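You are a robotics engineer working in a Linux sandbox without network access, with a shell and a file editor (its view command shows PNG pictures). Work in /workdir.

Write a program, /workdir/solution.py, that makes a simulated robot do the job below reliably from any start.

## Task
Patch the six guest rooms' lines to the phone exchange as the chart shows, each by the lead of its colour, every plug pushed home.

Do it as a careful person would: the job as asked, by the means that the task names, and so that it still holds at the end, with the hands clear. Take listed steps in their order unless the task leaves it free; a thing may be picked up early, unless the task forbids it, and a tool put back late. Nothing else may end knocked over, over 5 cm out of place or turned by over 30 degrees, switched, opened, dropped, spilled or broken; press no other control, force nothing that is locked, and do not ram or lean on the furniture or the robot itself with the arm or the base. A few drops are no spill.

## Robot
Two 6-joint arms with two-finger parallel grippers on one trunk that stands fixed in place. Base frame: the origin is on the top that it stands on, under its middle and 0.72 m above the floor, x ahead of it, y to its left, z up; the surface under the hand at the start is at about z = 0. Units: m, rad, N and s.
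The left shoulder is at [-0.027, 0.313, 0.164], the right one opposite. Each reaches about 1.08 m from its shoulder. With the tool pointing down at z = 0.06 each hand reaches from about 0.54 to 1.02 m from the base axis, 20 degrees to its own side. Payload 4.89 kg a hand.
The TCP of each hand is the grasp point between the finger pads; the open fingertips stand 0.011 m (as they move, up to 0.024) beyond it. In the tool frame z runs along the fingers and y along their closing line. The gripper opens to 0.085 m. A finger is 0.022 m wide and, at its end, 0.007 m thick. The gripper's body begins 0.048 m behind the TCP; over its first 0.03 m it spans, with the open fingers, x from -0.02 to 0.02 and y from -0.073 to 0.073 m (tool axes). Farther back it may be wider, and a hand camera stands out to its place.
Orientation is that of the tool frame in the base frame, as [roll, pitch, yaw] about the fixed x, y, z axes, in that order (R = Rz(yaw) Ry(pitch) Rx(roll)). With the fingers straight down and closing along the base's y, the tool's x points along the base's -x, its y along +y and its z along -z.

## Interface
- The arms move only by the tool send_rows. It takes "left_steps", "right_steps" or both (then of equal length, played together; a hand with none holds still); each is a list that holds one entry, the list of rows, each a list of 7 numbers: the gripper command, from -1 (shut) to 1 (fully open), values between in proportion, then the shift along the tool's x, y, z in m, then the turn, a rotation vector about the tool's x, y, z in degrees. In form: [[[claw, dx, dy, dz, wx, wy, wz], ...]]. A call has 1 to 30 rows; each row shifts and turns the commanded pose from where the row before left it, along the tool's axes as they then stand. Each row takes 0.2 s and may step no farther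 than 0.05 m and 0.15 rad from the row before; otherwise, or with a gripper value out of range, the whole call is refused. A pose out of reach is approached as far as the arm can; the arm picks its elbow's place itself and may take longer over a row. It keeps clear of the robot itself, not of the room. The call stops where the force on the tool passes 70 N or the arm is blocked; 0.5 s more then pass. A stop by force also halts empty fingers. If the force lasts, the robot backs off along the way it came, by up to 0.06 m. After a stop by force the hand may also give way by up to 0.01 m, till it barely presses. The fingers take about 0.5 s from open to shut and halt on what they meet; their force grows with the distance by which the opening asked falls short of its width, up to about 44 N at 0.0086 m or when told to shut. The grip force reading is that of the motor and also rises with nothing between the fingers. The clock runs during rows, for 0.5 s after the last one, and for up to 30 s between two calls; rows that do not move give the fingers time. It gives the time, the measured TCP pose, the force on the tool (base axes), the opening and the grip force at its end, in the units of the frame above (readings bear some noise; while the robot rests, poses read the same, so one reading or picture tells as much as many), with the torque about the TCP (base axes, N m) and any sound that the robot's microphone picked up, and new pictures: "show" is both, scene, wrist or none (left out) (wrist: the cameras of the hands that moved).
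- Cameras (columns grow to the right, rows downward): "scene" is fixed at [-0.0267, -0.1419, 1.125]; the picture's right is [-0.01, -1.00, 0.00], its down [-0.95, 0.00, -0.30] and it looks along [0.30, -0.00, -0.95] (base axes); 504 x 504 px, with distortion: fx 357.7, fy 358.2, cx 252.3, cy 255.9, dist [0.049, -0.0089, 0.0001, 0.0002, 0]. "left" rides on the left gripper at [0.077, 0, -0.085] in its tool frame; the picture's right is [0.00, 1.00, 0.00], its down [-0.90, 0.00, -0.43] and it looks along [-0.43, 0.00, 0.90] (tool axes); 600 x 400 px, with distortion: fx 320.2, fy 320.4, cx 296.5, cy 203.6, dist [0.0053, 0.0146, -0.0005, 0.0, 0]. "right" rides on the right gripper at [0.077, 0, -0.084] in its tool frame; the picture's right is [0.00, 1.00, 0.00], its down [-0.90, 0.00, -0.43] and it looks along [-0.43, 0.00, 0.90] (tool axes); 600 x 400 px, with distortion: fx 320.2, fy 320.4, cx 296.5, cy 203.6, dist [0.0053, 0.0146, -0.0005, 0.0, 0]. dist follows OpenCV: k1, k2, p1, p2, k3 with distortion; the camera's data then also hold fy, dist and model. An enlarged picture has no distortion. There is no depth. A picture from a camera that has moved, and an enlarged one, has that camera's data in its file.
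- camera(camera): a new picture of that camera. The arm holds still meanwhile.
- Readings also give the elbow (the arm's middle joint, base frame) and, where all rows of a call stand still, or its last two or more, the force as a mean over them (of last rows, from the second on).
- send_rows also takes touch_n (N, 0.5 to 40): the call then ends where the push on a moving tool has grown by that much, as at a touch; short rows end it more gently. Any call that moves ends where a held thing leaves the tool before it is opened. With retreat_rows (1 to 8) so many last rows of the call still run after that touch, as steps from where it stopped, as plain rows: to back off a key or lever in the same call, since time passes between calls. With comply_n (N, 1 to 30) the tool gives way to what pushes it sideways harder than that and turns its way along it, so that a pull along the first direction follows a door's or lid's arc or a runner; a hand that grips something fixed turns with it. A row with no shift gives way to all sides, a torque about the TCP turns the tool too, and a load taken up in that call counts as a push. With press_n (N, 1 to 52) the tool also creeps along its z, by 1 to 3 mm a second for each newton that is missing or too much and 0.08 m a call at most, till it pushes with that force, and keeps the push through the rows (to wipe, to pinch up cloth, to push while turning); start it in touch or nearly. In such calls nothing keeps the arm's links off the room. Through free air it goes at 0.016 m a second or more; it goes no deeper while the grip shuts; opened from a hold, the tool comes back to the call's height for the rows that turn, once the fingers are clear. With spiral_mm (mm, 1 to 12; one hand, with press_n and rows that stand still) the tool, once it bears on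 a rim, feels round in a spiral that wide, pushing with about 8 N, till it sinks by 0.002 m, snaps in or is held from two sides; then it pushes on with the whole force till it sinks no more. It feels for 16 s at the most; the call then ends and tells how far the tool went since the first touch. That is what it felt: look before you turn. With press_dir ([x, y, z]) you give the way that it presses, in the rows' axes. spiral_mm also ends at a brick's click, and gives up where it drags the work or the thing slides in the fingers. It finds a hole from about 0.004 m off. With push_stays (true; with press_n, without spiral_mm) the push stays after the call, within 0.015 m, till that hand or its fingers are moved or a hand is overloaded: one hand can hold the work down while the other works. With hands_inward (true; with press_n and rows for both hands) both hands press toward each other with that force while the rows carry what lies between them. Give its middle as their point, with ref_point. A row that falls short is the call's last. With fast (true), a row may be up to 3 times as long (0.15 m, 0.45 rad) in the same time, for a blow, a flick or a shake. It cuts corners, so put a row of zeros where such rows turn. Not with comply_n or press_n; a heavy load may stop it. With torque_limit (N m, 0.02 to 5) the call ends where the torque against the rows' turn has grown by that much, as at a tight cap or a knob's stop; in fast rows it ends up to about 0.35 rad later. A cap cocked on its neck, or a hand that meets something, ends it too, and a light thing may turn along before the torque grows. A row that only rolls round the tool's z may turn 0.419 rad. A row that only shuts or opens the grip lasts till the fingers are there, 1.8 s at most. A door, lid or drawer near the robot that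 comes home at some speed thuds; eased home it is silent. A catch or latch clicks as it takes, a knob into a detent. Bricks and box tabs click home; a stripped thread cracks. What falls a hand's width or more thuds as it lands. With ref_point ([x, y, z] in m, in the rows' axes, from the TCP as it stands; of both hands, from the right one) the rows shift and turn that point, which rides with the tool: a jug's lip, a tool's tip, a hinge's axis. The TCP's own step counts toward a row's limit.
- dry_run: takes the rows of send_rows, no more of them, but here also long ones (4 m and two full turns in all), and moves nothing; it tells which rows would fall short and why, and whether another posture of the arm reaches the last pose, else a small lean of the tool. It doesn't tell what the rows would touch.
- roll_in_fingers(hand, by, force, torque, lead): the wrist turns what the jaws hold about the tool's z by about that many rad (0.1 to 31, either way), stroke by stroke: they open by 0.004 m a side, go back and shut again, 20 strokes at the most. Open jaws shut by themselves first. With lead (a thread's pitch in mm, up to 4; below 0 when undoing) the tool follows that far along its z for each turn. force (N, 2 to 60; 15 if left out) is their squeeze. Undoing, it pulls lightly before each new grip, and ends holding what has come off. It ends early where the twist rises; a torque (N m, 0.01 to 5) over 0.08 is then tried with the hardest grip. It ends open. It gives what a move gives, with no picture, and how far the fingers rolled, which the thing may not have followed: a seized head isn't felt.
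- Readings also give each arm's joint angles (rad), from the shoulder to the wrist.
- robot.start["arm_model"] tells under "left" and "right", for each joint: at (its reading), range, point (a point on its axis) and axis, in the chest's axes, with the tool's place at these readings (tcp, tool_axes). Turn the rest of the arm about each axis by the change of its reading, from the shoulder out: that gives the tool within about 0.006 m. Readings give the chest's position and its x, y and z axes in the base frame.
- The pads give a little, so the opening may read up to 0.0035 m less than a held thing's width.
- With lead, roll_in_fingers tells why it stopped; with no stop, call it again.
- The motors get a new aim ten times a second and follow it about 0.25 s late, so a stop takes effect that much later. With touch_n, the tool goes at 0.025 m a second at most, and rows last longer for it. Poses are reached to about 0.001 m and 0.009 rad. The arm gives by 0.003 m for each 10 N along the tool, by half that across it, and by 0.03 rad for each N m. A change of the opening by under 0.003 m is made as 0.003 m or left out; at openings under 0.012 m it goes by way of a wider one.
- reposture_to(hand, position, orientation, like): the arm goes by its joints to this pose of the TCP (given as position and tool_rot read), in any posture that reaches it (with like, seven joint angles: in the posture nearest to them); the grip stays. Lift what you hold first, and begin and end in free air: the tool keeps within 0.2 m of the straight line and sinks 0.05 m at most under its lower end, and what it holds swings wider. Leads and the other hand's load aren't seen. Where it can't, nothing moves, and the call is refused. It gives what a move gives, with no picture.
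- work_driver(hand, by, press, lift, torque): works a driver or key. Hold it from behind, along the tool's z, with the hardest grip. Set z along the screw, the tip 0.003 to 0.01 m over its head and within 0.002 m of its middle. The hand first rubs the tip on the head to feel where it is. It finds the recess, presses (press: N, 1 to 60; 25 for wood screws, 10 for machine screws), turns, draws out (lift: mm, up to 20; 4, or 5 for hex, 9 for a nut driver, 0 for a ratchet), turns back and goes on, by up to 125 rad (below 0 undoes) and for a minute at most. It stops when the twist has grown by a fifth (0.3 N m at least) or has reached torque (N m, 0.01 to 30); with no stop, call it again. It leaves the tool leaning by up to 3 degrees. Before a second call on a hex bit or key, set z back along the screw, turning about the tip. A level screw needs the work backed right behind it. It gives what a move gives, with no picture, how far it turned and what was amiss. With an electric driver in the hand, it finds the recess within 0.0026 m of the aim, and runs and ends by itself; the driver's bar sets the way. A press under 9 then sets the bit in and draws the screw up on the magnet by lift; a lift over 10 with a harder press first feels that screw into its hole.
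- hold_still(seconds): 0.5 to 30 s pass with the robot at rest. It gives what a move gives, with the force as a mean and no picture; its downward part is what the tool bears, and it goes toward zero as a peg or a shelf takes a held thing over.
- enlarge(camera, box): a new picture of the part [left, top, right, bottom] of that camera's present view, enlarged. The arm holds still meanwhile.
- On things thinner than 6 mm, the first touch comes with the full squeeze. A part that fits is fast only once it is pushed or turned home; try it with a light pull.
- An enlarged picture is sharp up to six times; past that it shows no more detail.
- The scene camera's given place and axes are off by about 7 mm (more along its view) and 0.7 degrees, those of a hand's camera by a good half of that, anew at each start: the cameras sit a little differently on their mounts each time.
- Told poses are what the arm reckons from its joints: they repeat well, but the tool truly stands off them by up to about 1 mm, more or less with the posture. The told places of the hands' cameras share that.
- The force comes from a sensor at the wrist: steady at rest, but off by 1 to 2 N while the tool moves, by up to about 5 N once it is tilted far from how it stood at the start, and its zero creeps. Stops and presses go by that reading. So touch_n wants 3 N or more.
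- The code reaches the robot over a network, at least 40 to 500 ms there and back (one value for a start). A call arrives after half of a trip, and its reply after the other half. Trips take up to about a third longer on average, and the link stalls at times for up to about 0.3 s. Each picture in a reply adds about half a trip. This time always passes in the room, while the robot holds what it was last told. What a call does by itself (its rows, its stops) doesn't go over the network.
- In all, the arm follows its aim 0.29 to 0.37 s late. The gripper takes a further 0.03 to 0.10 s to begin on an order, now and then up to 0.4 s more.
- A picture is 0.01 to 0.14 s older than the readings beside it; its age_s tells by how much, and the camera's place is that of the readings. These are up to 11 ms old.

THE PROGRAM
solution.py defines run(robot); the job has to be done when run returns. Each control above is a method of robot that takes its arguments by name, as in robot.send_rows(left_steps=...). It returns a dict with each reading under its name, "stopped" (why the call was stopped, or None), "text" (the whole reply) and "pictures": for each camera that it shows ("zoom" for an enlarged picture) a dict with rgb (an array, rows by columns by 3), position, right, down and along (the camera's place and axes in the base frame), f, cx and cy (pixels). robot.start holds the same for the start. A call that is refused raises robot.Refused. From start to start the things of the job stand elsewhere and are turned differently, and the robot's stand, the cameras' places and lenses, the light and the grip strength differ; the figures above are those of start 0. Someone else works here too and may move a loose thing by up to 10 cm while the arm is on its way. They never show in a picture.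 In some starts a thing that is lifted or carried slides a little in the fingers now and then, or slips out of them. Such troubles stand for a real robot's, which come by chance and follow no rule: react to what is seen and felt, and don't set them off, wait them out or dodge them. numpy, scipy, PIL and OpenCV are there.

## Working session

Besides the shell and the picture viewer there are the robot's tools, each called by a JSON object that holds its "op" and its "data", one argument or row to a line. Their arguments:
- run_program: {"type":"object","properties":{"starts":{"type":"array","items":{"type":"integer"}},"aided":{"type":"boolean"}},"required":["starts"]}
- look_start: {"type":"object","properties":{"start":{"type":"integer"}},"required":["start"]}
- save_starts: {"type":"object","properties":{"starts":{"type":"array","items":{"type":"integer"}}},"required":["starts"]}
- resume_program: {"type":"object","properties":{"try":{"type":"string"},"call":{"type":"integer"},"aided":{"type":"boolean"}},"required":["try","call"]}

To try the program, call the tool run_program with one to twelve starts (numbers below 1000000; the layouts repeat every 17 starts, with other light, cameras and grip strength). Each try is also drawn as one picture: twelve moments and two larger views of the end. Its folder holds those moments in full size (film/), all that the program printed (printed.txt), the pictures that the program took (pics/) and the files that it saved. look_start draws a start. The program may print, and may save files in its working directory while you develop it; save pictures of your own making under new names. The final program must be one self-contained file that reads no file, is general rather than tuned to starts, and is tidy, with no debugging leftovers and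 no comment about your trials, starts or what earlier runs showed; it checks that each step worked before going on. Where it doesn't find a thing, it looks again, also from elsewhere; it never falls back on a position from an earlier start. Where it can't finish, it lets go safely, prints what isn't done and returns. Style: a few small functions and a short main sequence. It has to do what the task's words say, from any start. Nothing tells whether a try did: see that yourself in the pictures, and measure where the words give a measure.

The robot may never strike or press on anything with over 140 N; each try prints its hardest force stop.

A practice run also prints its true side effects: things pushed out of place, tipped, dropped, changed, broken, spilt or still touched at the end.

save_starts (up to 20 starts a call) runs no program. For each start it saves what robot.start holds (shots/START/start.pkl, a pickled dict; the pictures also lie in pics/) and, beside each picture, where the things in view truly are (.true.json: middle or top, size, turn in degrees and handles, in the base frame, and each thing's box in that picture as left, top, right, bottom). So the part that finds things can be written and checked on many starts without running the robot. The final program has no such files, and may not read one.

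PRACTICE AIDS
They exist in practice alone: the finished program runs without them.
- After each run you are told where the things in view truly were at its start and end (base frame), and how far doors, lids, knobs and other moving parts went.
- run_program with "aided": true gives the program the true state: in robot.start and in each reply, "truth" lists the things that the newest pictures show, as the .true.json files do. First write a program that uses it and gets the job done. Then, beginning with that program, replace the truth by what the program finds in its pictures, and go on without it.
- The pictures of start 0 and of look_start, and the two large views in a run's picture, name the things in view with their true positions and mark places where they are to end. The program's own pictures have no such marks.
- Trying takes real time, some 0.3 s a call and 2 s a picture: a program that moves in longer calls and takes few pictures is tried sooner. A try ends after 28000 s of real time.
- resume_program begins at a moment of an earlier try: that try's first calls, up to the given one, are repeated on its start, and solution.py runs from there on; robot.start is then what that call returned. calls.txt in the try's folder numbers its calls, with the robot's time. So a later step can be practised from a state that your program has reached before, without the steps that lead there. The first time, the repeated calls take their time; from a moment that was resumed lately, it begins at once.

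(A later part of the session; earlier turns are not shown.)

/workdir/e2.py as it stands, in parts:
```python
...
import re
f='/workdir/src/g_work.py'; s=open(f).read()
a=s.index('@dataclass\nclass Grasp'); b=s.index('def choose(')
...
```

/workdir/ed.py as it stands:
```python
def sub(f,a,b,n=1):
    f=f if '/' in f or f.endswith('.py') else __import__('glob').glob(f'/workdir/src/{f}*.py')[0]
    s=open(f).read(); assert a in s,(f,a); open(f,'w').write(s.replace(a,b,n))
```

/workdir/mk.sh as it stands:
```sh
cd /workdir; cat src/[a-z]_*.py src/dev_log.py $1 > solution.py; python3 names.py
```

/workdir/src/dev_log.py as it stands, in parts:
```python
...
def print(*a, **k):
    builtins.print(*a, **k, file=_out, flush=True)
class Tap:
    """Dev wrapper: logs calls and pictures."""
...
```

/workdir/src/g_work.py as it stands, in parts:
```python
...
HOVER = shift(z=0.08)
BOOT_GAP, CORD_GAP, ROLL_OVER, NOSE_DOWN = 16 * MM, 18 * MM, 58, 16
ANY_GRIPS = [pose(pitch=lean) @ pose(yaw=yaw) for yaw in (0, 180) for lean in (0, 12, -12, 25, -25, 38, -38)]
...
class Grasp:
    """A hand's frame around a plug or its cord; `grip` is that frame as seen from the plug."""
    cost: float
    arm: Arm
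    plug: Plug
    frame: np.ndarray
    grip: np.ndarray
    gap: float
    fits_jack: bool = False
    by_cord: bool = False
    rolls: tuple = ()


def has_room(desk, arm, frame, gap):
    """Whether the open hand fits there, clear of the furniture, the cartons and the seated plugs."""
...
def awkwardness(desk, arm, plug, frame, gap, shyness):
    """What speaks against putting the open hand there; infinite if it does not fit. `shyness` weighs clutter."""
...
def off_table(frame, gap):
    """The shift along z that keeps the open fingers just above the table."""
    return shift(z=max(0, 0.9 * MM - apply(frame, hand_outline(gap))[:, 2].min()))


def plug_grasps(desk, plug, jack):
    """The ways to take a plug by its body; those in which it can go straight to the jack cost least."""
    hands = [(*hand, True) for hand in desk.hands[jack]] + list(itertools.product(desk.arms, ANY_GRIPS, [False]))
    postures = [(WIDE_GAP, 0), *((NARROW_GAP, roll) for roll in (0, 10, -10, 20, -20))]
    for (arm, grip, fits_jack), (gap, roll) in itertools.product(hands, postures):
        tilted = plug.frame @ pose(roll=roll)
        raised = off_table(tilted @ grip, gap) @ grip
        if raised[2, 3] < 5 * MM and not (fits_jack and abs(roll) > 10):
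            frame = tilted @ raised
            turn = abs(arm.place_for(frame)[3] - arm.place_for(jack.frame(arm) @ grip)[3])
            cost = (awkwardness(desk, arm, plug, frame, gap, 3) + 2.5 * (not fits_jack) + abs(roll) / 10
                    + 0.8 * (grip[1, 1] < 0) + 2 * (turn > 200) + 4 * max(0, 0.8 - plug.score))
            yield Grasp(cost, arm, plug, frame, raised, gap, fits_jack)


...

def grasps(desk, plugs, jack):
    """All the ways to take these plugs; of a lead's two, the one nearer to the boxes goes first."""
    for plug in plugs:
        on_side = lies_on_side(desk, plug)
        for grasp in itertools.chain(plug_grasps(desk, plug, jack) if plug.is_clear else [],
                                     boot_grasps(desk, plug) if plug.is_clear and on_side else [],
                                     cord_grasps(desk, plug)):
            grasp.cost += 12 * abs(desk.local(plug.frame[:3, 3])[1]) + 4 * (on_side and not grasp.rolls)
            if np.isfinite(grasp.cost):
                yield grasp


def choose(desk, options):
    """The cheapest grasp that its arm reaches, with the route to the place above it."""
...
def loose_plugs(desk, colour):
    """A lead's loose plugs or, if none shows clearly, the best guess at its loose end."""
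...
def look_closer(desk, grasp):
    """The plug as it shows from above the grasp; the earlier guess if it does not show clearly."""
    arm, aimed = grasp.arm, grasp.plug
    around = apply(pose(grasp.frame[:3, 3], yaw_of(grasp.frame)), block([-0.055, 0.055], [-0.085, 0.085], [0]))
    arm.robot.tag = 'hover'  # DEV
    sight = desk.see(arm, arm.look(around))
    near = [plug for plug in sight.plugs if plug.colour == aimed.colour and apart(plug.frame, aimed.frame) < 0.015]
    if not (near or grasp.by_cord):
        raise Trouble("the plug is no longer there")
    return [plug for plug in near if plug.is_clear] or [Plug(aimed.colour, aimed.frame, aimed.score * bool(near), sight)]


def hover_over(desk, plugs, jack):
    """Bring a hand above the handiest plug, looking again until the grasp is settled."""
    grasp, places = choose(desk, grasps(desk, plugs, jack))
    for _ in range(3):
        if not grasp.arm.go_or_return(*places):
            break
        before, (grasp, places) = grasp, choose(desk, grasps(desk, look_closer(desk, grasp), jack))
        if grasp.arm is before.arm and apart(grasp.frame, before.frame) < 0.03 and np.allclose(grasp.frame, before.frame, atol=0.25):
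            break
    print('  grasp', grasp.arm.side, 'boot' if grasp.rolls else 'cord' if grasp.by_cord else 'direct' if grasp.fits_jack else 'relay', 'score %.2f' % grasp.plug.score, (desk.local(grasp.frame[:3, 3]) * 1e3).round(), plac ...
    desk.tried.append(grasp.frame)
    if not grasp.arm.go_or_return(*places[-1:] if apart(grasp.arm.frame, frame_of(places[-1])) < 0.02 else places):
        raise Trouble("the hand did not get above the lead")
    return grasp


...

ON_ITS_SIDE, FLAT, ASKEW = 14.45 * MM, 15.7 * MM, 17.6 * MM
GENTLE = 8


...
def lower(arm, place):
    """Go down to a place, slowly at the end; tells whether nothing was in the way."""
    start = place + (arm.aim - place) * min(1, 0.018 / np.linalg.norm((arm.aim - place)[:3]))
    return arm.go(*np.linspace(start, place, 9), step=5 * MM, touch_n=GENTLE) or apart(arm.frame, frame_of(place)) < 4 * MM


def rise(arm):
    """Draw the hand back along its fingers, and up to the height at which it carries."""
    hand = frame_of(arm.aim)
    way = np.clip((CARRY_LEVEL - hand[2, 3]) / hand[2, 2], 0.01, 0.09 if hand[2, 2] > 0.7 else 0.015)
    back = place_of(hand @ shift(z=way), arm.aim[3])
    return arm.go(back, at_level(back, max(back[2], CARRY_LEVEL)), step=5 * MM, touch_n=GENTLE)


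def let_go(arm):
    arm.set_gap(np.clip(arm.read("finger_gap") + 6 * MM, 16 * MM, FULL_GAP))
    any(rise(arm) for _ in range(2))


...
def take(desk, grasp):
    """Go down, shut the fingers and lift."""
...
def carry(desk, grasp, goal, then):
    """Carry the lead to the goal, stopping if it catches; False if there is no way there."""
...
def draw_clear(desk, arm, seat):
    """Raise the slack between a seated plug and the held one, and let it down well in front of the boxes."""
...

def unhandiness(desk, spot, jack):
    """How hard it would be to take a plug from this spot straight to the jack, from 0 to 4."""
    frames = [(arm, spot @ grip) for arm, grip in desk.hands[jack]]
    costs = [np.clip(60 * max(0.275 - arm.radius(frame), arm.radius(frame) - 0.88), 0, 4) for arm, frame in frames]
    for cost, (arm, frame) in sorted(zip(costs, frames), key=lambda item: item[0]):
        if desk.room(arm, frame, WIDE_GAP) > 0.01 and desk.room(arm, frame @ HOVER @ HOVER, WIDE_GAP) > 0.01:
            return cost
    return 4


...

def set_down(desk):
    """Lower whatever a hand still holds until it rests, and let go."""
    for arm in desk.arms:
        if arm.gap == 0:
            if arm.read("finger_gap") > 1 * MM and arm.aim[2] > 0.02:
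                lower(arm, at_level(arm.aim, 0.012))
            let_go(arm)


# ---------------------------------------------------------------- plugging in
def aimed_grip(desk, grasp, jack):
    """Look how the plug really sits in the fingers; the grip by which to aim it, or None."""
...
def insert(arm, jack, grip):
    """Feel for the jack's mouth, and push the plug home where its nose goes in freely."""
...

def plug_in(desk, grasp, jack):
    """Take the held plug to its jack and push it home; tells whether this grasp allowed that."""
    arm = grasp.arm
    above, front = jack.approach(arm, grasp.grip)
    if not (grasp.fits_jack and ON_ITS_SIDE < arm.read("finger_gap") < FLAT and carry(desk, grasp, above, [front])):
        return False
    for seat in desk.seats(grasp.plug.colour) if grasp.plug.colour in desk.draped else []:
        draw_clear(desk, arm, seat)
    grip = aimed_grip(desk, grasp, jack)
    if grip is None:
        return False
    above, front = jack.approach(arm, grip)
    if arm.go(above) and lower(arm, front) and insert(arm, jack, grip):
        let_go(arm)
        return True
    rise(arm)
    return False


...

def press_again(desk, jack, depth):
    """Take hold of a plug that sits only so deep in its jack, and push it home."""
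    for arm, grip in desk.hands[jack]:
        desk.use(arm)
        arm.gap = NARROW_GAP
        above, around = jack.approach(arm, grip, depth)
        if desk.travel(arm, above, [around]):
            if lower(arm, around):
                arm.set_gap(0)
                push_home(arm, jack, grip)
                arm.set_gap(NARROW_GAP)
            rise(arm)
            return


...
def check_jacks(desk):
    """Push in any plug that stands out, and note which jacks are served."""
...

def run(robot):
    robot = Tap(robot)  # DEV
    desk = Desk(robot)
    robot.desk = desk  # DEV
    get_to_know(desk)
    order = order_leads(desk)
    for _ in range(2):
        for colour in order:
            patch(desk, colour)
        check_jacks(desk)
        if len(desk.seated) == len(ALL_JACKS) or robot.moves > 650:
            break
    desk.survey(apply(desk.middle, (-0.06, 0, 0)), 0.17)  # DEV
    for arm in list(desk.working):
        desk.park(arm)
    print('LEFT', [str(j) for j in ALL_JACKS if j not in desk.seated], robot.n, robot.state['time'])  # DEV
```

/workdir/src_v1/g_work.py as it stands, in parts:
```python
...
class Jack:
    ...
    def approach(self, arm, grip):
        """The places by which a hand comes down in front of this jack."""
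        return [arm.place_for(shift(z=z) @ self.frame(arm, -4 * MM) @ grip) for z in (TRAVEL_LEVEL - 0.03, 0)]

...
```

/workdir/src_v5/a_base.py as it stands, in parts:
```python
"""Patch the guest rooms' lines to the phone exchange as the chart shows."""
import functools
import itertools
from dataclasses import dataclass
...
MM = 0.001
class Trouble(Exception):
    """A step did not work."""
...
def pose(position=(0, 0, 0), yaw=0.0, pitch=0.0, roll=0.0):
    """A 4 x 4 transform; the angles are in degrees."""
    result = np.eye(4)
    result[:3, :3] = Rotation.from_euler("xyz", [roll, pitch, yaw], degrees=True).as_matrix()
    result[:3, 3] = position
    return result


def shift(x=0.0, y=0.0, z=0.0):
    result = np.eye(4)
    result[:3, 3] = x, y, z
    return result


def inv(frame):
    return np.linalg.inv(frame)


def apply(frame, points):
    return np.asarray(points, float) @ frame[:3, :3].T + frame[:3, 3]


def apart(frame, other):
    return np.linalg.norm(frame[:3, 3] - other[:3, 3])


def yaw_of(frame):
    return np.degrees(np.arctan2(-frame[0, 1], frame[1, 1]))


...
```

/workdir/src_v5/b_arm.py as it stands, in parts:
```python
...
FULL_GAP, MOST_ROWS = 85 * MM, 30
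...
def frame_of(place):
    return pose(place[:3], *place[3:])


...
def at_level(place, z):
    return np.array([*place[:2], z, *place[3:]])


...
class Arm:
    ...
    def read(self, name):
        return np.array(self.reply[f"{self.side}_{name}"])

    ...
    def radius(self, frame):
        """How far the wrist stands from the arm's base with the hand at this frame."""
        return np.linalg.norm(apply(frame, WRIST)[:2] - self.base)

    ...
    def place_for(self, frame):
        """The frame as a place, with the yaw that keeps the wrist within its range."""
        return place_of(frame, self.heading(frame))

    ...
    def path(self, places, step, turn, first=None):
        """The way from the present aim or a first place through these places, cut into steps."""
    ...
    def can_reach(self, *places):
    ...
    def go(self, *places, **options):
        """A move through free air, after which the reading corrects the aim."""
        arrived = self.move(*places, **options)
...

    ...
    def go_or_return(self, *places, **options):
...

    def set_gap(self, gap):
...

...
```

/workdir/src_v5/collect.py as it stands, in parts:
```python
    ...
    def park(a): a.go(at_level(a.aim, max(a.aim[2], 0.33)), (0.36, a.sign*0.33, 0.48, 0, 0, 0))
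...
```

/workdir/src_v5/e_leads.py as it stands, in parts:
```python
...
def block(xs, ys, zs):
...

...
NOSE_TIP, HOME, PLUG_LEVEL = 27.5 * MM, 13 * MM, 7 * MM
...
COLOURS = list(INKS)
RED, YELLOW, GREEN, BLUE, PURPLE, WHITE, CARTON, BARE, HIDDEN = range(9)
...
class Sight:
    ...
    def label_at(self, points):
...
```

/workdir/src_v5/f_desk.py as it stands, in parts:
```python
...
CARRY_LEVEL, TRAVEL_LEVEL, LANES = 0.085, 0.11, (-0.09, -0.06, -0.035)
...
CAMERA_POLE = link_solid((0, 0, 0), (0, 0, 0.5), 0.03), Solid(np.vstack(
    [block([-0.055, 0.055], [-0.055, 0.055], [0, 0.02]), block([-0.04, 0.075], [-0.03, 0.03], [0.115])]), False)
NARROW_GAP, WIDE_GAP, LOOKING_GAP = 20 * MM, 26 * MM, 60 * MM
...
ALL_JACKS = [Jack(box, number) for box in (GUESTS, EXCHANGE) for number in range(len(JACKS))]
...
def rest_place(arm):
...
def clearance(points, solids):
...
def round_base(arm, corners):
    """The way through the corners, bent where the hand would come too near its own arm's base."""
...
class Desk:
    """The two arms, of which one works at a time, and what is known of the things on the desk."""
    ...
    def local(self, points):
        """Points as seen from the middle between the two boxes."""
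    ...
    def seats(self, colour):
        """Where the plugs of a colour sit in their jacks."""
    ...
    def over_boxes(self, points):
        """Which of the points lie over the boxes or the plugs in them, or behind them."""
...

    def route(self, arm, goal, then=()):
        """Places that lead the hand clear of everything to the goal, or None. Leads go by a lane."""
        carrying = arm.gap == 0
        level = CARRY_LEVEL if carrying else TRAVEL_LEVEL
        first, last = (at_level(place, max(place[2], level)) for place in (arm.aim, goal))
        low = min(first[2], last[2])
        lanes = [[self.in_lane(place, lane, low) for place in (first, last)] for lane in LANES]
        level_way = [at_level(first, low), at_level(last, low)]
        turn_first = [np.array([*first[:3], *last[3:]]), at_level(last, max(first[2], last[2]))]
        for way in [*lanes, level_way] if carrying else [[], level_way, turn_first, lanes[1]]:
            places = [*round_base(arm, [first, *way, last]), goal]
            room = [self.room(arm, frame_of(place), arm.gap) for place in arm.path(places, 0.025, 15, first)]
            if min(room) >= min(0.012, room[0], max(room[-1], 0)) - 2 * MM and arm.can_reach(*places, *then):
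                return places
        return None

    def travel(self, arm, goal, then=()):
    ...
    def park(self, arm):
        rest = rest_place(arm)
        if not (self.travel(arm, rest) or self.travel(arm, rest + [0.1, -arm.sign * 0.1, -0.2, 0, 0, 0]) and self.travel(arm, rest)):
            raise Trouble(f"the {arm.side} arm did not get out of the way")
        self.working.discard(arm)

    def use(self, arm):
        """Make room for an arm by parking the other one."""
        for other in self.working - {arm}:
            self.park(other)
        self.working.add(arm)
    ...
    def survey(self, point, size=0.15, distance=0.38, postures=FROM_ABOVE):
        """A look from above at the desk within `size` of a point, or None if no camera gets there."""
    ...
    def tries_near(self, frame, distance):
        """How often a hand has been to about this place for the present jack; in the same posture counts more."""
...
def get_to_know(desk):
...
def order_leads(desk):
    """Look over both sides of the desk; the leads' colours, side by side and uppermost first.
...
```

```bash
cd /workdir && cat sh.py && python3 sh.py 4,480 021_11:334-512 2>&1 | tail -3; ls runs/021_start31 runs/021_start31/pics | head -30; grep -n "BOX_\|^JACKS\|CHART_" src/c_boxes.py src/d_chart.py | head -12
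```

```text
from devlib import *
# usage: sh.py cols,w[,L] run:n,n,n-m ...
o=sys.argv[1].split(','); ims=[]; lab=[]
for a in sys.argv[2:]:
    r,ns=a.split(':'); r=glob.glob(f"runs/{int(r.split('_')[0]):03d}_start{r.split('_')[1]}")[0]
    R=[(int(x.split('-')[0]),int(x.split('-')[-1])) for x in ns.split(',')]
    for l in pics(r):
        if any(x<=l['n']<=y for x,y in R):
            q=annotated(l)[:2 if len(o)>2 else 1]; ims+=q; lab+=[f"{r[5:]} {l['n']} {l['tag']} {l['side']}"]*len(q)
mont(ims,'v/a.png',int(o[0]),int(o[1]),int(o[1])*2//3,lab); print(len(ims))
15
runs/021_start31:
calls.txt
dry.txt
film.png
out.txt
printed.txt
solution.py
src/c_boxes.py:6:BOX_WIDTH, BOX_DEPTH, BOX_HEIGHT, BOX_SPACING = 0.222, 0.090, 0.062, 0.234
src/c_boxes.py:7:JACKS = np.array([[0, (2.5 - n) * 36 * MM, 30 * MM] for n in range(6)])
src/c_boxes.py:25:    tx, ty = np.arange(0, BOX_DEPTH + 0.02, cell), np.arange(-0.25, 0.251, cell)
src/c_boxes.py:26:    x, y = tx[:, None], np.abs(np.abs(ty) - BOX_SPACING / 2)
src/c_boxes.py:29:    tops = (x < BOX_DEPTH) & (y < BOX_WIDTH / 2)
src/c_boxes.py:31:    plane, grey, found = grid(xs, ys, [BOX_HEIGHT])[:, :, 0], log_grey(view), []
src/d_chart.py:7:CHART_WIDTH, CHART_LENGTH, CHART_DEPTH = 0.42, 0.30, 0.22
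src/d_chart.py:8:CHART_ROWS = 0.052 + 0.034 * np.arange(6)
src/d_chart.py:19:    rows = np.abs(up - CHART_ROWS).min(1, keepdims=True) < 0.012
src/d_chart.py:58:                for row in CHART_ROWS]ls: cannot access 'runs/021_start31/pics': No such file or directory
```

View /workdir/v/a.png

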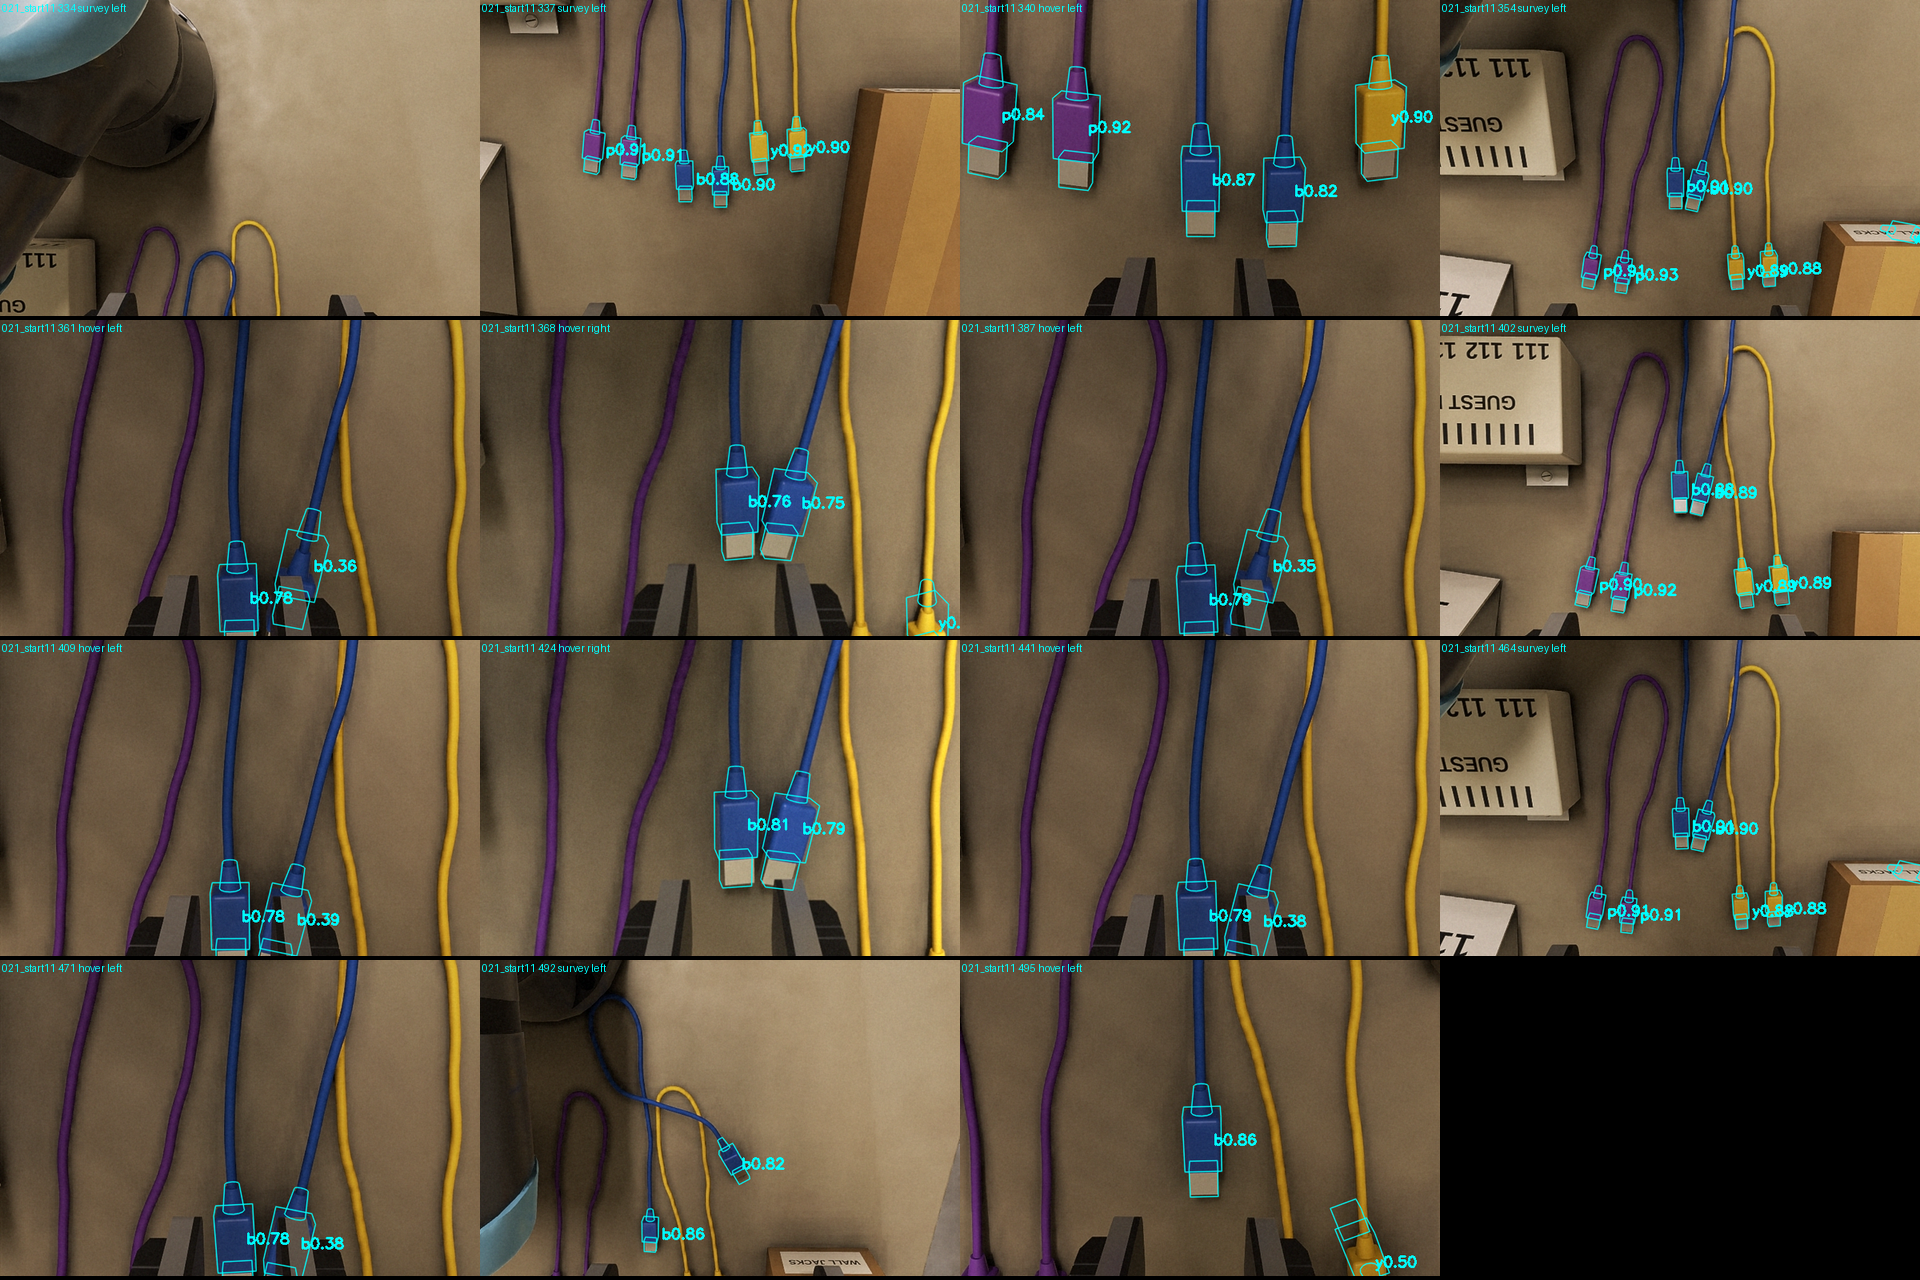

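```bash
cd /workdir && python3 sh.py 4,480 021_22:315-365 021_27:511-535 021_30:446-480 2>&1 | tail -1; awk '$1>364 && $1<400' runs/021_start22/dry.txt | cut -c1-210 | head -12; grep -m1 boxes runs/021_start22/out.txt; awk '$1>974 && $1<990' runs/021_start11/dry.txt | cut -c1-210 | head -5
```

```text
14
368 left hand would fall short: row 2 (row 2: the arm would meet the robot's body; short by 0.009 m and 0.0 rad; another posture of the arm reaches the last pose)
369 left hand would fall short: row 2 (row 2: the arm would meet the robot's body; short by 0.009 m and 0.0 rad; another posture of the arm reaches the last pose)
370 left hand would fall short: row 2 (row 2: the arm would meet the robot's body; short by 0.009 m and 0.0 rad; another posture of the arm reaches the last pose)
371 left hand would fall short: row 2 (row 2: the arm would meet the robot's body; short by 0.009 m and 0.0 rad; another posture of the arm reaches the last pose)
372 left hand would fall short: row 2 (row 2: the arm would meet the robot's body; short by 0.009 m and 0.0 rad; another posture of the arm reaches the last pose)
373 left hand would fall short: row 2 (row 2: the arm would meet the robot's body; short by 0.009 m and 0.0 rad; another posture of the arm reaches the last pose)
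374 left hand would fall short: row 2 (row 2: the arm would meet the robot's body; short by 0.009 m and 0.0 rad; another posture of the arm reaches the last pose)
375 left hand would fall short: row 2 (row 2: the arm would meet the robot's body; short by 0.009 m and 0.0 rad; another posture of the arm reaches the last pose)
376 left hand would fall short: row 2, 3, 4 (row 2: the arm would meet the robot's body; short by 0.009 m and 0.0 rad; another posture of the arm reaches the last pose)
377 left hand would fall short: row 2 (row 2: the arm would meet the robot's body; short by 0.009 m and 0.0 rad; another posture of the arm reaches the last pose)
378 left hand would fall short: row 2 (row 2: the arm would meet the robot's body; short by 0.009 m and 0.0 rad; another posture of the arm reaches the last pose)
379 left hand would fall short: row 2 (row 2: the arm would meet the robot's body; short by 0.009 m and 0.0 rad; another posture of the arm reaches the last pose)
boxes 0.38 [0.305  0.1475] -0.0
976 left hand would fall short: row 2, 3, 4, 5, 6, 7, 8 (row 2: the arm would meet the robot's body; short by 0.003 m and 0.0 rad; another posture of the arm reaches the last pose)
977 left hand would fall short: row 2 (row 2: the arm would meet the robot's body; short by 0.003 m and 0.0 rad; another posture of the arm reaches the last pose)
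978 left hand would fall short: row 2 (row 2: the arm would meet the robot's body; short by 0.003 m and 0.0 rad; another posture of the arm reaches the last pose)
979 left hand would fall short: row 2, 3, 4, 5, 6, 7, 8, 9, 10, 11, 12, 13, 14, 15, 16, 17, 18, 19, 20, 21, 22, 23, 24, 25, 26, 27, 28, 29, 30 (row 2: the arm would meet the robot's body; short by 0.003 m and 0
980 left hand would fall short: row 2 (row 2: the arm would meet the robot's body; short by 0.003 m and 0.0 rad; another posture of the arm reaches the last pose)
```

View /workdir/v/a.png

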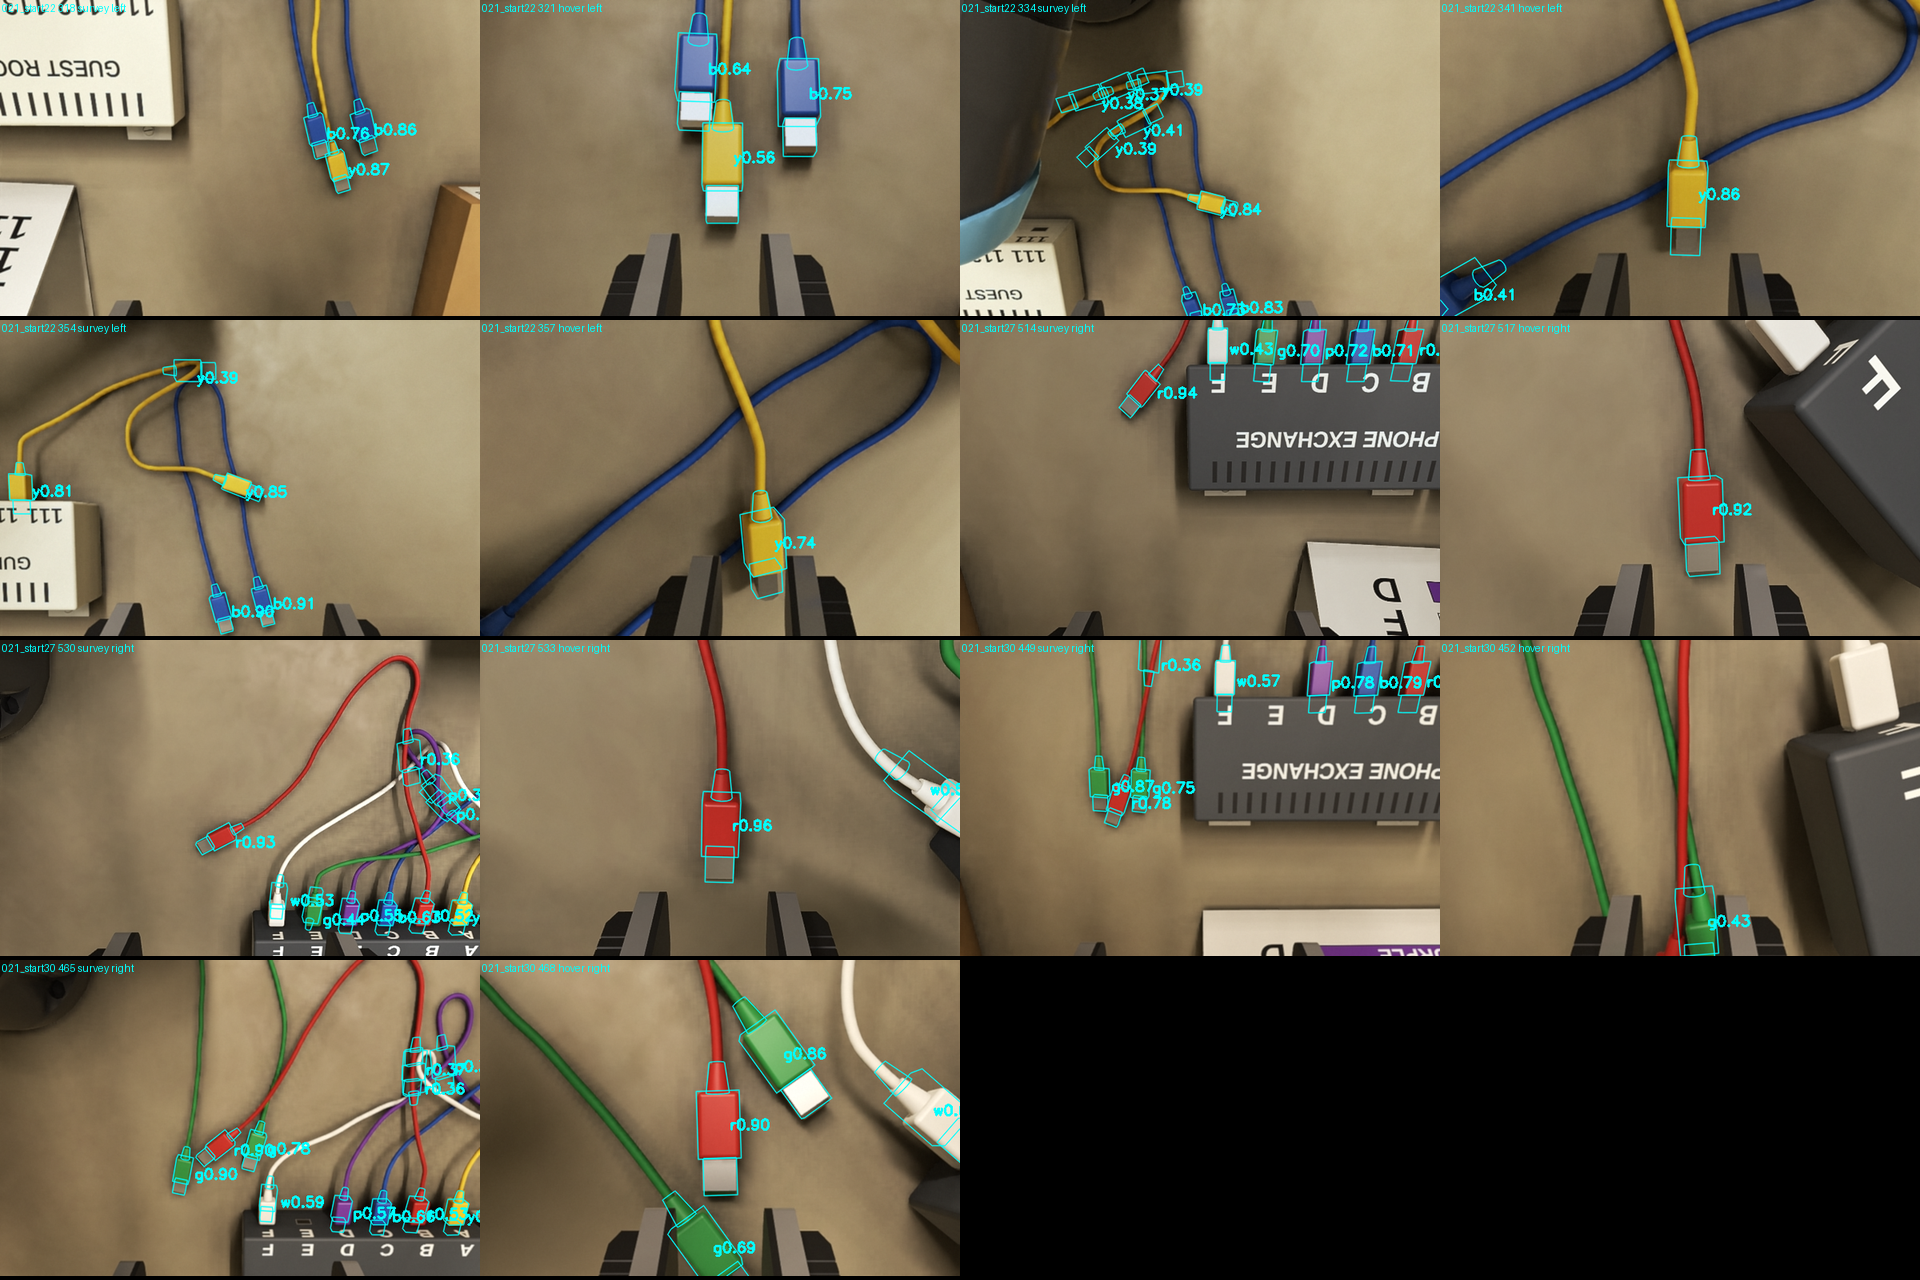

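```bash
cd /workdir && cat ed.py && cp -r src src_v6 && cat > e1.py <<'EOF'
from ed import sub
import re
# ---- either jack may be served first
sub('g_','''    """A hand's frame around a plug or its cord; `grip` is that frame as seen from the plug."""''','''    """A hand's frame around a plug or its cord.

    `grip` is that frame as seen from the plug, `jack` the one to which it can go straight, and
    `rolls` the angles at which to let go so as to turn it over.
    """''')
sub('g_',"    fits_jack: bool = False\n","    jack: Jack = None\n")
sub('g_','''def plug_grasps(desk, plug, jack):
    """The ways to take a plug by its body; those in which it can go straight to the jack cost least."""
    hands = [(*hand, True) for hand in desk.hands[jack]] + list(itertools.product(desk.arms, ANY_GRIPS, [False]))
    postures = [(WIDE_GAP, 0), *((NARROW_GAP, roll) for roll in (0, 10, -10, 20, -20))]
    for (arm, grip, fits_jack), (gap, roll) in itertools.product(hands, postures):
        tilted = plug.frame @ pose(roll=roll)
        raised = off_table(tilted @ grip, gap) @ grip
        if raised[2, 3] < 5 * MM and not (fits_jack and abs(roll) > 10):
            frame = tilted @ raised
            turn = abs(arm.place_for(frame)[3] - arm.place_for(jack.frame(arm) @ grip)[3])
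            cost = (awkwardness(desk, arm, plug, frame, gap, 3) + 2.5 * (not fits_jack) + abs(roll) / 10
                    + 0.8 * (grip[1, 1] < 0) + 2 * (turn > 200) + 4 * max(0, 0.8 - plug.score))
            yield Grasp(cost, arm, plug, frame, raised, gap, fits_jack)
''','''def plug_grasps(desk, plug, jacks):
    """The ways to take a plug by its body; those in which it can go straight to the first jack cost least."""
    hands = [(arm, grip, jack, 1.5 * rank) for rank, jack in enumerate(jacks) for arm, grip in desk.hands[jack]]
    hands += itertools.product(desk.arms, ANY_GRIPS, [None], [2.5])
    postures = [(WIDE_GAP, 0), *((NARROW_GAP, roll) for roll in (0, 10, -10, 20, -20))]
    for (arm, grip, jack, cost), (gap, roll) in itertools.product(hands, postures):
        tilted = plug.frame @ pose(roll=roll)
        raised = off_table(tilted @ grip, gap) @ grip
        if raised[2, 3] < 5 * MM and not (jack and abs(roll) > 10):
            frame = tilted @ raised
            turn = arm.place_for(frame)[3] - arm.place_for(jack.frame(arm) @ grip)[3] if jack else 0
            cost += (awkwardness(desk, arm, plug, frame, gap, 3) + abs(roll) / 10 + 0.8 * (grip[1, 1] < 0)
                     + 2 * (abs(turn) > 200) + 4 * max(0, 0.8 - plug.score))
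            yield Grasp(cost, arm, plug, frame, raised, gap, jack)
''')
sub('g_',"def grasps(desk, plugs, jack):","def grasps(desk, plugs, jacks):")
sub('g_',"plug_grasps(desk, plug, jack) if","plug_grasps(desk, plug, jacks) if")
sub('g_',"def hover_over(desk, plugs, jack):","def hover_over(desk, plugs, jacks):")
sub('g_',"choose(desk, grasps(desk, plugs, jack))","choose(desk, grasps(desk, plugs, jacks))")
sub('g_',"look_closer(desk, grasp), jack))","look_closer(desk, grasp), jacks))")
sub('g_',"'direct' if grasp.fits_jack else","'direct' if grasp.jack else")
# ---- plugs hidden in the close look stay obstacles
sub('g_','''    near = [plug for plug in sight.plugs if plug.colour == aimed.colour and apart(plug.frame, aimed.frame) < 0.015]
''','''    near = [plug for plug in sight.plugs if plug.colour == aimed.colour and apart(plug.frame, aimed.frame) < 0.015]
    shown = [aimed, *(plug for plug in sight.plugs if plug.is_clear)]
    sight.plugs += [plug for plug in desk.overview.plugs if all(apart(plug.frame, other.frame) > 0.012 for other in shown)]
''')
# ---- a plug that jams askew is held well enough to be laid anew
sub('g_',"ON_ITS_SIDE, FLAT, ASKEW = 14.45 * MM, 15.7 * MM, 17.6 * MM","ON_ITS_SIDE, FLAT, ASKEW = 14.45 * MM, 15.7 * MM, 21.5 * MM")
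sub('g_','''def let_go(arm):
    arm.set_gap(np.clip(arm.read("finger_gap") + 6 * MM, 16 * MM, FULL_GAP))
''','''def let_go(arm, least_gap=BOOT_GAP):
    arm.set_gap(np.clip(arm.read("finger_gap") + 6 * MM, least_gap, FULL_GAP))
''')
s=open('src/g_work.py').read()
a=s.index('def unhandiness'); b=s.index('def set_down')
s=s[:a]+'''def unhandiness(desk, spot, jacks):
    """How hard it would be to take a plug from this spot straight to one of the jacks, from 0 to 5."""
    frames = [(arm, spot @ grip) for jack in jacks for arm, grip in desk.hands[jack]]
    costs = [np.clip(60 * max(0.275 - arm.radius(frame), arm.radius(frame) - 0.88), 0, 5) for arm, frame in frames]
    for cost, (arm, frame) in sorted(zip(costs, frames), key=lambda item: item[0]):
        if (desk.room(arm, frame, WIDE_GAP) > 0.012 and desk.room(arm, frame @ HOVER @ HOVER, WIDE_GAP) > 0.01
                and has_room(desk, arm, frame, WIDE_GAP)):
            return cost
    return 5


def free_spots(desk, grasp, jacks):
    """Frames at which the plug could lie in the open, each with what speaks against it.

    A cord that is pushed back or bent aside arches up and tips its plug over. So the spots fan out
    from a point on the cord, and those that draw it a little straighter cost least.
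    """
    plug, lying = grasp.plug, grasp.frame @ inv(grasp.grip)
    lying = pose((*lying[:2, 3], PLUG_LEVEL), yaw_of(lying))
    solids = [*desk.solids, *CAMERA_POLE, *desk.seated.values()]
    solids += [other.solid for other in desk.overview.plugs if other.is_clear and apart(other.frame, plug.frame) > 0.012]
    for pull, swing in itertools.product(np.arange(-0.16, 0.25, 0.02), np.arange(-96, 97, 8)):
        spot = lying @ shift(min(pull, 0) - LIFTED_CORD) @ pose(yaw=swing) @ shift(max(pull, 0) + LIFTED_CORD) @ pose(yaw=swing / 4)
        around = apply(spot, block(np.arange(-35, 36, 5), np.arange(-24, 25, 3), [0]) * MM)
        room = clearance(around, solids)
        if (room < 0.01 or clearance(apply(spot, block([-0.09, -0.06], [0], [0])), desk.solids) < 0
                or min(np.linalg.norm(spot[:2, 3] - arm.base) for arm in desk.arms) < 0.14):
            continue
        labels = desk.overview.label_at(around)
        covered = 25 * np.mean(labels < BARE) - 21 * np.mean(labels == plug.colour) + 1.5 * np.mean(labels == HIDDEN)
        strain = 25 * max(0, 0.02 - pull) + 4 * max(0, pull) + (swing / 50) ** 2
        strain += sum(30 * max(0, np.linalg.norm(spot[:3, 3] - seat) - MOST_SPAN) for seat in desk.seats(plug.colour))
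        yield spot, unhandiness(desk, spot, jacks) + covered + strain + 30 * max(0, 0.04 - room) + 0.5 * desk.tries_near(spot, 0.03)


def ways_to_lay(desk, grasp, jacks):
    """Free spots, the best first, each with the roll at which to let go and the hand's place."""
    arm, gap = grasp.arm, BOOT_GAP if grasp.by_cord else WIDE_GAP
    rolls = {roll: 3 * (roll == desk.last_roll) for roll in grasp.rolls} or {0: 0, 20: 0.7, -20: 0.7}
    options = [(cost + rolls[roll], roll, spot) for spot, cost in free_spots(desk, grasp, jacks) for roll in rolls]
    offered = []
    for cost, roll, spot in sorted(options, key=lambda option: option[0]):
        frame = spot @ pose(pitch=NOSE_DOWN * bool(grasp.rolls), roll=roll) @ grasp.grip
        frame = shift(z=1 * MM) @ off_table(frame, gap) @ frame
        place = arm.place_for(frame)
        if (arm.radius(frame) > 0.24 and abs(place[3] - arm.aim[3]) < 200
                and not any(roll == other_roll and apart(spot, other) < 0.03 for other, other_roll in offered)
                and all(has_room(desk, arm, frame @ shift(z=back), gap) for back in (0, 0.015))):
            offered.append((spot, roll))
            arm.cost = cost  # DEV
            yield spot, roll, place


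def lay_down(desk, grasp, jacks):
    """Lay the plug where it can be taken anew; one that lay on its side is rolled over."""
    for spot, roll, place in itertools.islice(ways_to_lay(desk, grasp, jacks), 25):
        if carry(desk, grasp, at_level(place, CARRY_LEVEL), [place]):
            print('  lay %.1f' % grasp.arm.cost, roll, (desk.local(spot[:3, 3]) * 1e3).round(), round(yaw_of(spot)))  # DEV
            lower(grasp.arm, place)
            let_go(grasp.arm, BOOT_GAP if grasp.by_cord else WIDE_GAP)
            desk.straighten(grasp.arm)
            desk.last_seen[grasp.plug.colour] = spot[:3, 3]
            desk.last_roll = roll if grasp.rolls else desk.last_roll
            return
    raise Trouble("no free spot is in reach")


'''+s[b:]
s=s.replace("GENTLE = 8\n","LIFTED_CORD, MOST_SPAN = 0.15, 0.31\nGENTLE = 8\n")
a=s.index('def plug_in'); b=s.index('def press_again')
s=s[:a]+'''def plug_in(desk, grasp):
    """Take the held plug to its jack and push it home; tells whether this grasp allowed that."""
    arm, jack = grasp.arm, grasp.jack
    above, front = jack.approach(arm, grasp.grip)
    if not (ON_ITS_SIDE < arm.read("finger_gap") < FLAT and carry(desk, grasp, above, [front])):
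        return False
    for seat in desk.seats(grasp.plug.colour) if grasp.plug.colour in desk.draped else []:
        draw_clear(desk, arm, seat)
    grip = aimed_grip(desk, grasp, jack)
    if grip is None:
        return False
    above, front = jack.approach(arm, grip)
    if arm.go(above) and lower(arm, front) and insert(arm, jack, grip):
        let_go(arm)
        return True
    rise(arm)
    return False


def connect(desk, colour, jacks):
    """Put a loose plug of this colour into one of the jacks, laying it down and taking it anew as needed."""
    desk.tried, desk.on_side, desk.last_roll = [], [], 0
    for attempt in range(12):
        if desk.arms[0].robot.moves > CAP: break  # DEV
        plugs = []
        try:
            print(f'{COLOURS[colour]} -> {jacks[0]}  call {desk.arms[0].robot.n} t {desk.arms[0].robot.state["time"]}')  # DEV
            plugs = loose_plugs(desk, colour)
            desk.overview = plugs[0].sight
            meddle(desk, plugs, jacks, attempt)  # DEV
            grasp = hover_over(desk, plugs, jacks)
            take(desk, grasp)
            if grasp.jack and plug_in(desk, grasp):
                seat = grasp.jack.frame(grasp.arm)[:3, 3]
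                trail = grasp.plug.frame[:3, 3] - seat
                desk.last_seen[colour] = seat + trail * min(1, 0.22 / np.linalg.norm(trail)) - [0.03, 0, 0]
                desk.seat(grasp.jack)
                print('  OTHER JACK' * (grasp.jack != jacks[0]))  # DEV
                return True
            lay_down(desk, grasp, jacks)
        except Trouble as trouble:
            print(f"Trying the {COLOURS[colour]} lead again: {trouble}.")
            desk.tried += [plug.frame for plug in plugs]
            set_down(desk)
    return False


def patch(desk, colour):
    """Connect a lead's two ends, by preference first at the box on whose side it lies."""
    side = desk.local(desk.last_seen.get(colour, desk.middle[:3, 3]))[1]
    jacks = [jack for jack in ALL_JACKS[::1 if side > 0 else -1] if desk.wanted[jack] == colour]
    while (empty := [jack for jack in jacks if jack not in desk.seated]) and connect(desk, colour, empty):
        pass


'''+s[b:]
a=s.index('def run(robot)')
s=s[:a]+'''def finish(desk):
    """Let go of everything, take the hands away and say what is not done."""
    set_down(desk)
    for arm in list(desk.working):
        with contextlib.suppress(Trouble):
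            desk.park(arm)
    for jack in ALL_JACKS:
        if jack not in desk.seated:
            print(f"Not done: {jack} is not patched.")


def run(robot):
    robot = Tap(robot)  # DEV
    desk = Desk(robot)
    robot.desk = desk  # DEV
    try:
        get_to_know(desk)
        order = order_leads(desk)
        for _ in range(3):
            for colour in order:
                patch(desk, colour)
            check_jacks(desk)
            if robot.moves > CAP: break  # DEV
            if len(desk.seated) == len(ALL_JACKS):
                break
        desk.survey(apply(desk.middle, (-0.06, 0, 0)), 0.17)  # DEV
    except (Trouble, robot.Refused) as trouble:
        print(f"Giving up: {trouble}.")
    finish(desk)
    print('LEFT', [str(j) for j in ALL_JACKS if j not in desk.seated], robot.n, robot.state['time'])  # DEV
'''
s=s.replace('''                lower(arm, at_level(arm.aim, 0.012))
            let_go(arm)
''','''                lower(arm, at_level(arm.aim, 0.012))
            let_go(arm)
            desk.straighten(arm)
''')
open('src/g_work.py','w').write(s)
sub('a_',"import functools\n","import contextlib\nimport functools\n")
sub('f_','''        for way in [*lanes, level_way] if carrying else [[], level_way, turn_first, lanes[1]]:
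            places = [*round_base(arm, [first, *way, last]), goal]
            room = [self.room(arm, frame_of(place), arm.gap) for place in arm.path(places, 0.025, 15, first)]
            if min(room) >= min(0.012, room[0], max(room[-1], 0)) - 2 * MM and arm.can_reach(*places, *then):
                return places
        return None
''','''        if not carrying:
            ways = [[], level_way, turn_first, lanes[1]]
        elif self.over_boxes(np.linspace(first, last, 20)[:, :3]).any():
            ways = [*lanes, level_way]
        else:
            ways = [level_way, *lanes]
        for way in ways:
            places = [*round_base(arm, [first, *way, last]), goal]
            if self.is_free(arm, places, first) and arm.can_reach(*places, *then):
                return places
        return None

    def straighten(self, arm):
        """Stand a steeply leaning hand upright, if need be farther from its arm's base."""
        if frame_of(arm.aim)[2, 2] < 0.85:
            self.back_out(arm)

    def back_out(self, arm):
        """Leave a cramped posture: away from the arm's base, upward and upright."""
        bearing = np.degrees(np.arctan2(*(arm.aim[:2] - arm.base)[::-1]))
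        for up, away, aside in itertools.product((0.04, 0.15), (0.06, 0.15, 0), (0, 0.1, -0.1)):
            moved = arm.aim + [*apply(pose(yaw=bearing), (away, aside, up)), 0, 0, 0]
            places = [at_level(arm.aim, arm.aim[2] + 0.01), moved, arm.place_for(pose(moved[:3], moved[3]))]
            if self.is_free(arm, places) and arm.can_reach(*places):
                return arm.go_or_return(*places)
        return False
''')
sub('f_','''    def route(self, arm, goal, then=()):''','''    def is_free(self, arm, places, first=None):
        """Whether the way through the places is roomy, or at least no tighter than at its ends."""
        room = [self.room(arm, frame_of(place), arm.gap) for place in arm.path(places, 0.025, 15, first)]
        return min(room) >= min(0.012, room[0], max(room[-1], 0)) - 2 * MM

    def route(self, arm, goal, then=()):''')
sub('f_','''        rest = rest_place(arm)
        if not (self.travel(arm, rest) or self.travel(arm, rest + [0.1, -arm.sign * 0.1, -0.2, 0, 0, 0]) and self.travel(arm, rest)):
            raise Trouble(f"the {arm.side} arm did not get out of the way")
        self.working.discard(arm)
''','''        rest = rest_place(arm)
        for _ in range(3):
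            if self.travel(arm, rest):
                self.working.discard(arm)
                return
            if not self.travel(arm, rest + [0.1, -arm.sign * 0.1, -0.2, 0, 0, 0]):
                self.back_out(arm)
        raise Trouble(f"the {arm.side} arm did not get out of the way")
''')
open('src/dev_log.py','a').write('''CAP = 650
def meddle(desk, plugs, jacks, attempt): pass
''')
EOF
PYTHONPATH=. python3 e1.py && sh mk.sh && cat t17.py | head -30
```

```text
def sub(f,a,b,n=1):
    f=f if '/' in f or f.endswith('.py') else __import__('glob').glob(f'/workdir/src/{f}*.py')[0]
    s=open(f).read(); assert a in s,(f,a); open(f,'w').write(s.replace(a,b,n))
from devlib import *
for run,n,c,j in (('018_start11',804,0,Jack(0,0)),('018_start21',340,4,Jack(0,5)),('018_start21',787,4,Jack(0,5))):
    desk,S,l=desk_at(run,n)
    P=[p for p in S.plugs if p.colour==c and p.is_clear and (c or desk.local(p.frame[:3,3])[1]<-.2)]
    if n==787: desk.on_side=[p.frame for p in P]
    t=time.time(); G=sorted(grasps(desk,P,j),key=lambda g:g.cost); print(run,n,len(G),time.time()-t)
    for g in G[:4]: print('  ',round(g.cost,2),g.arm.side,g.fits_jack,g.by_cord,g.rolls,desk.local(g.frame[:3,3])*1e3,place_of(g.frame)[3:],clutter(g.plug,g.frame,g.gap))
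    g=G[0]; g.arm.aim=g.arm.place_for(g.frame); t=time.time()
    for spot,roll,place in itertools.islice(ways_to_lay(desk,g,j),3): print('  lay',round(g.arm.cost,2),roll,desk.local(spot[:3,3])*1e3,place*[1e3,1e3,1e3,1,1,1],round(time.time()-t,2))
    F=frame_of(place)@inv(g.grip); print('  lowest',apply(F,NOSE)[:,2].min(),apply(F,BODY)[:,2].min())
```

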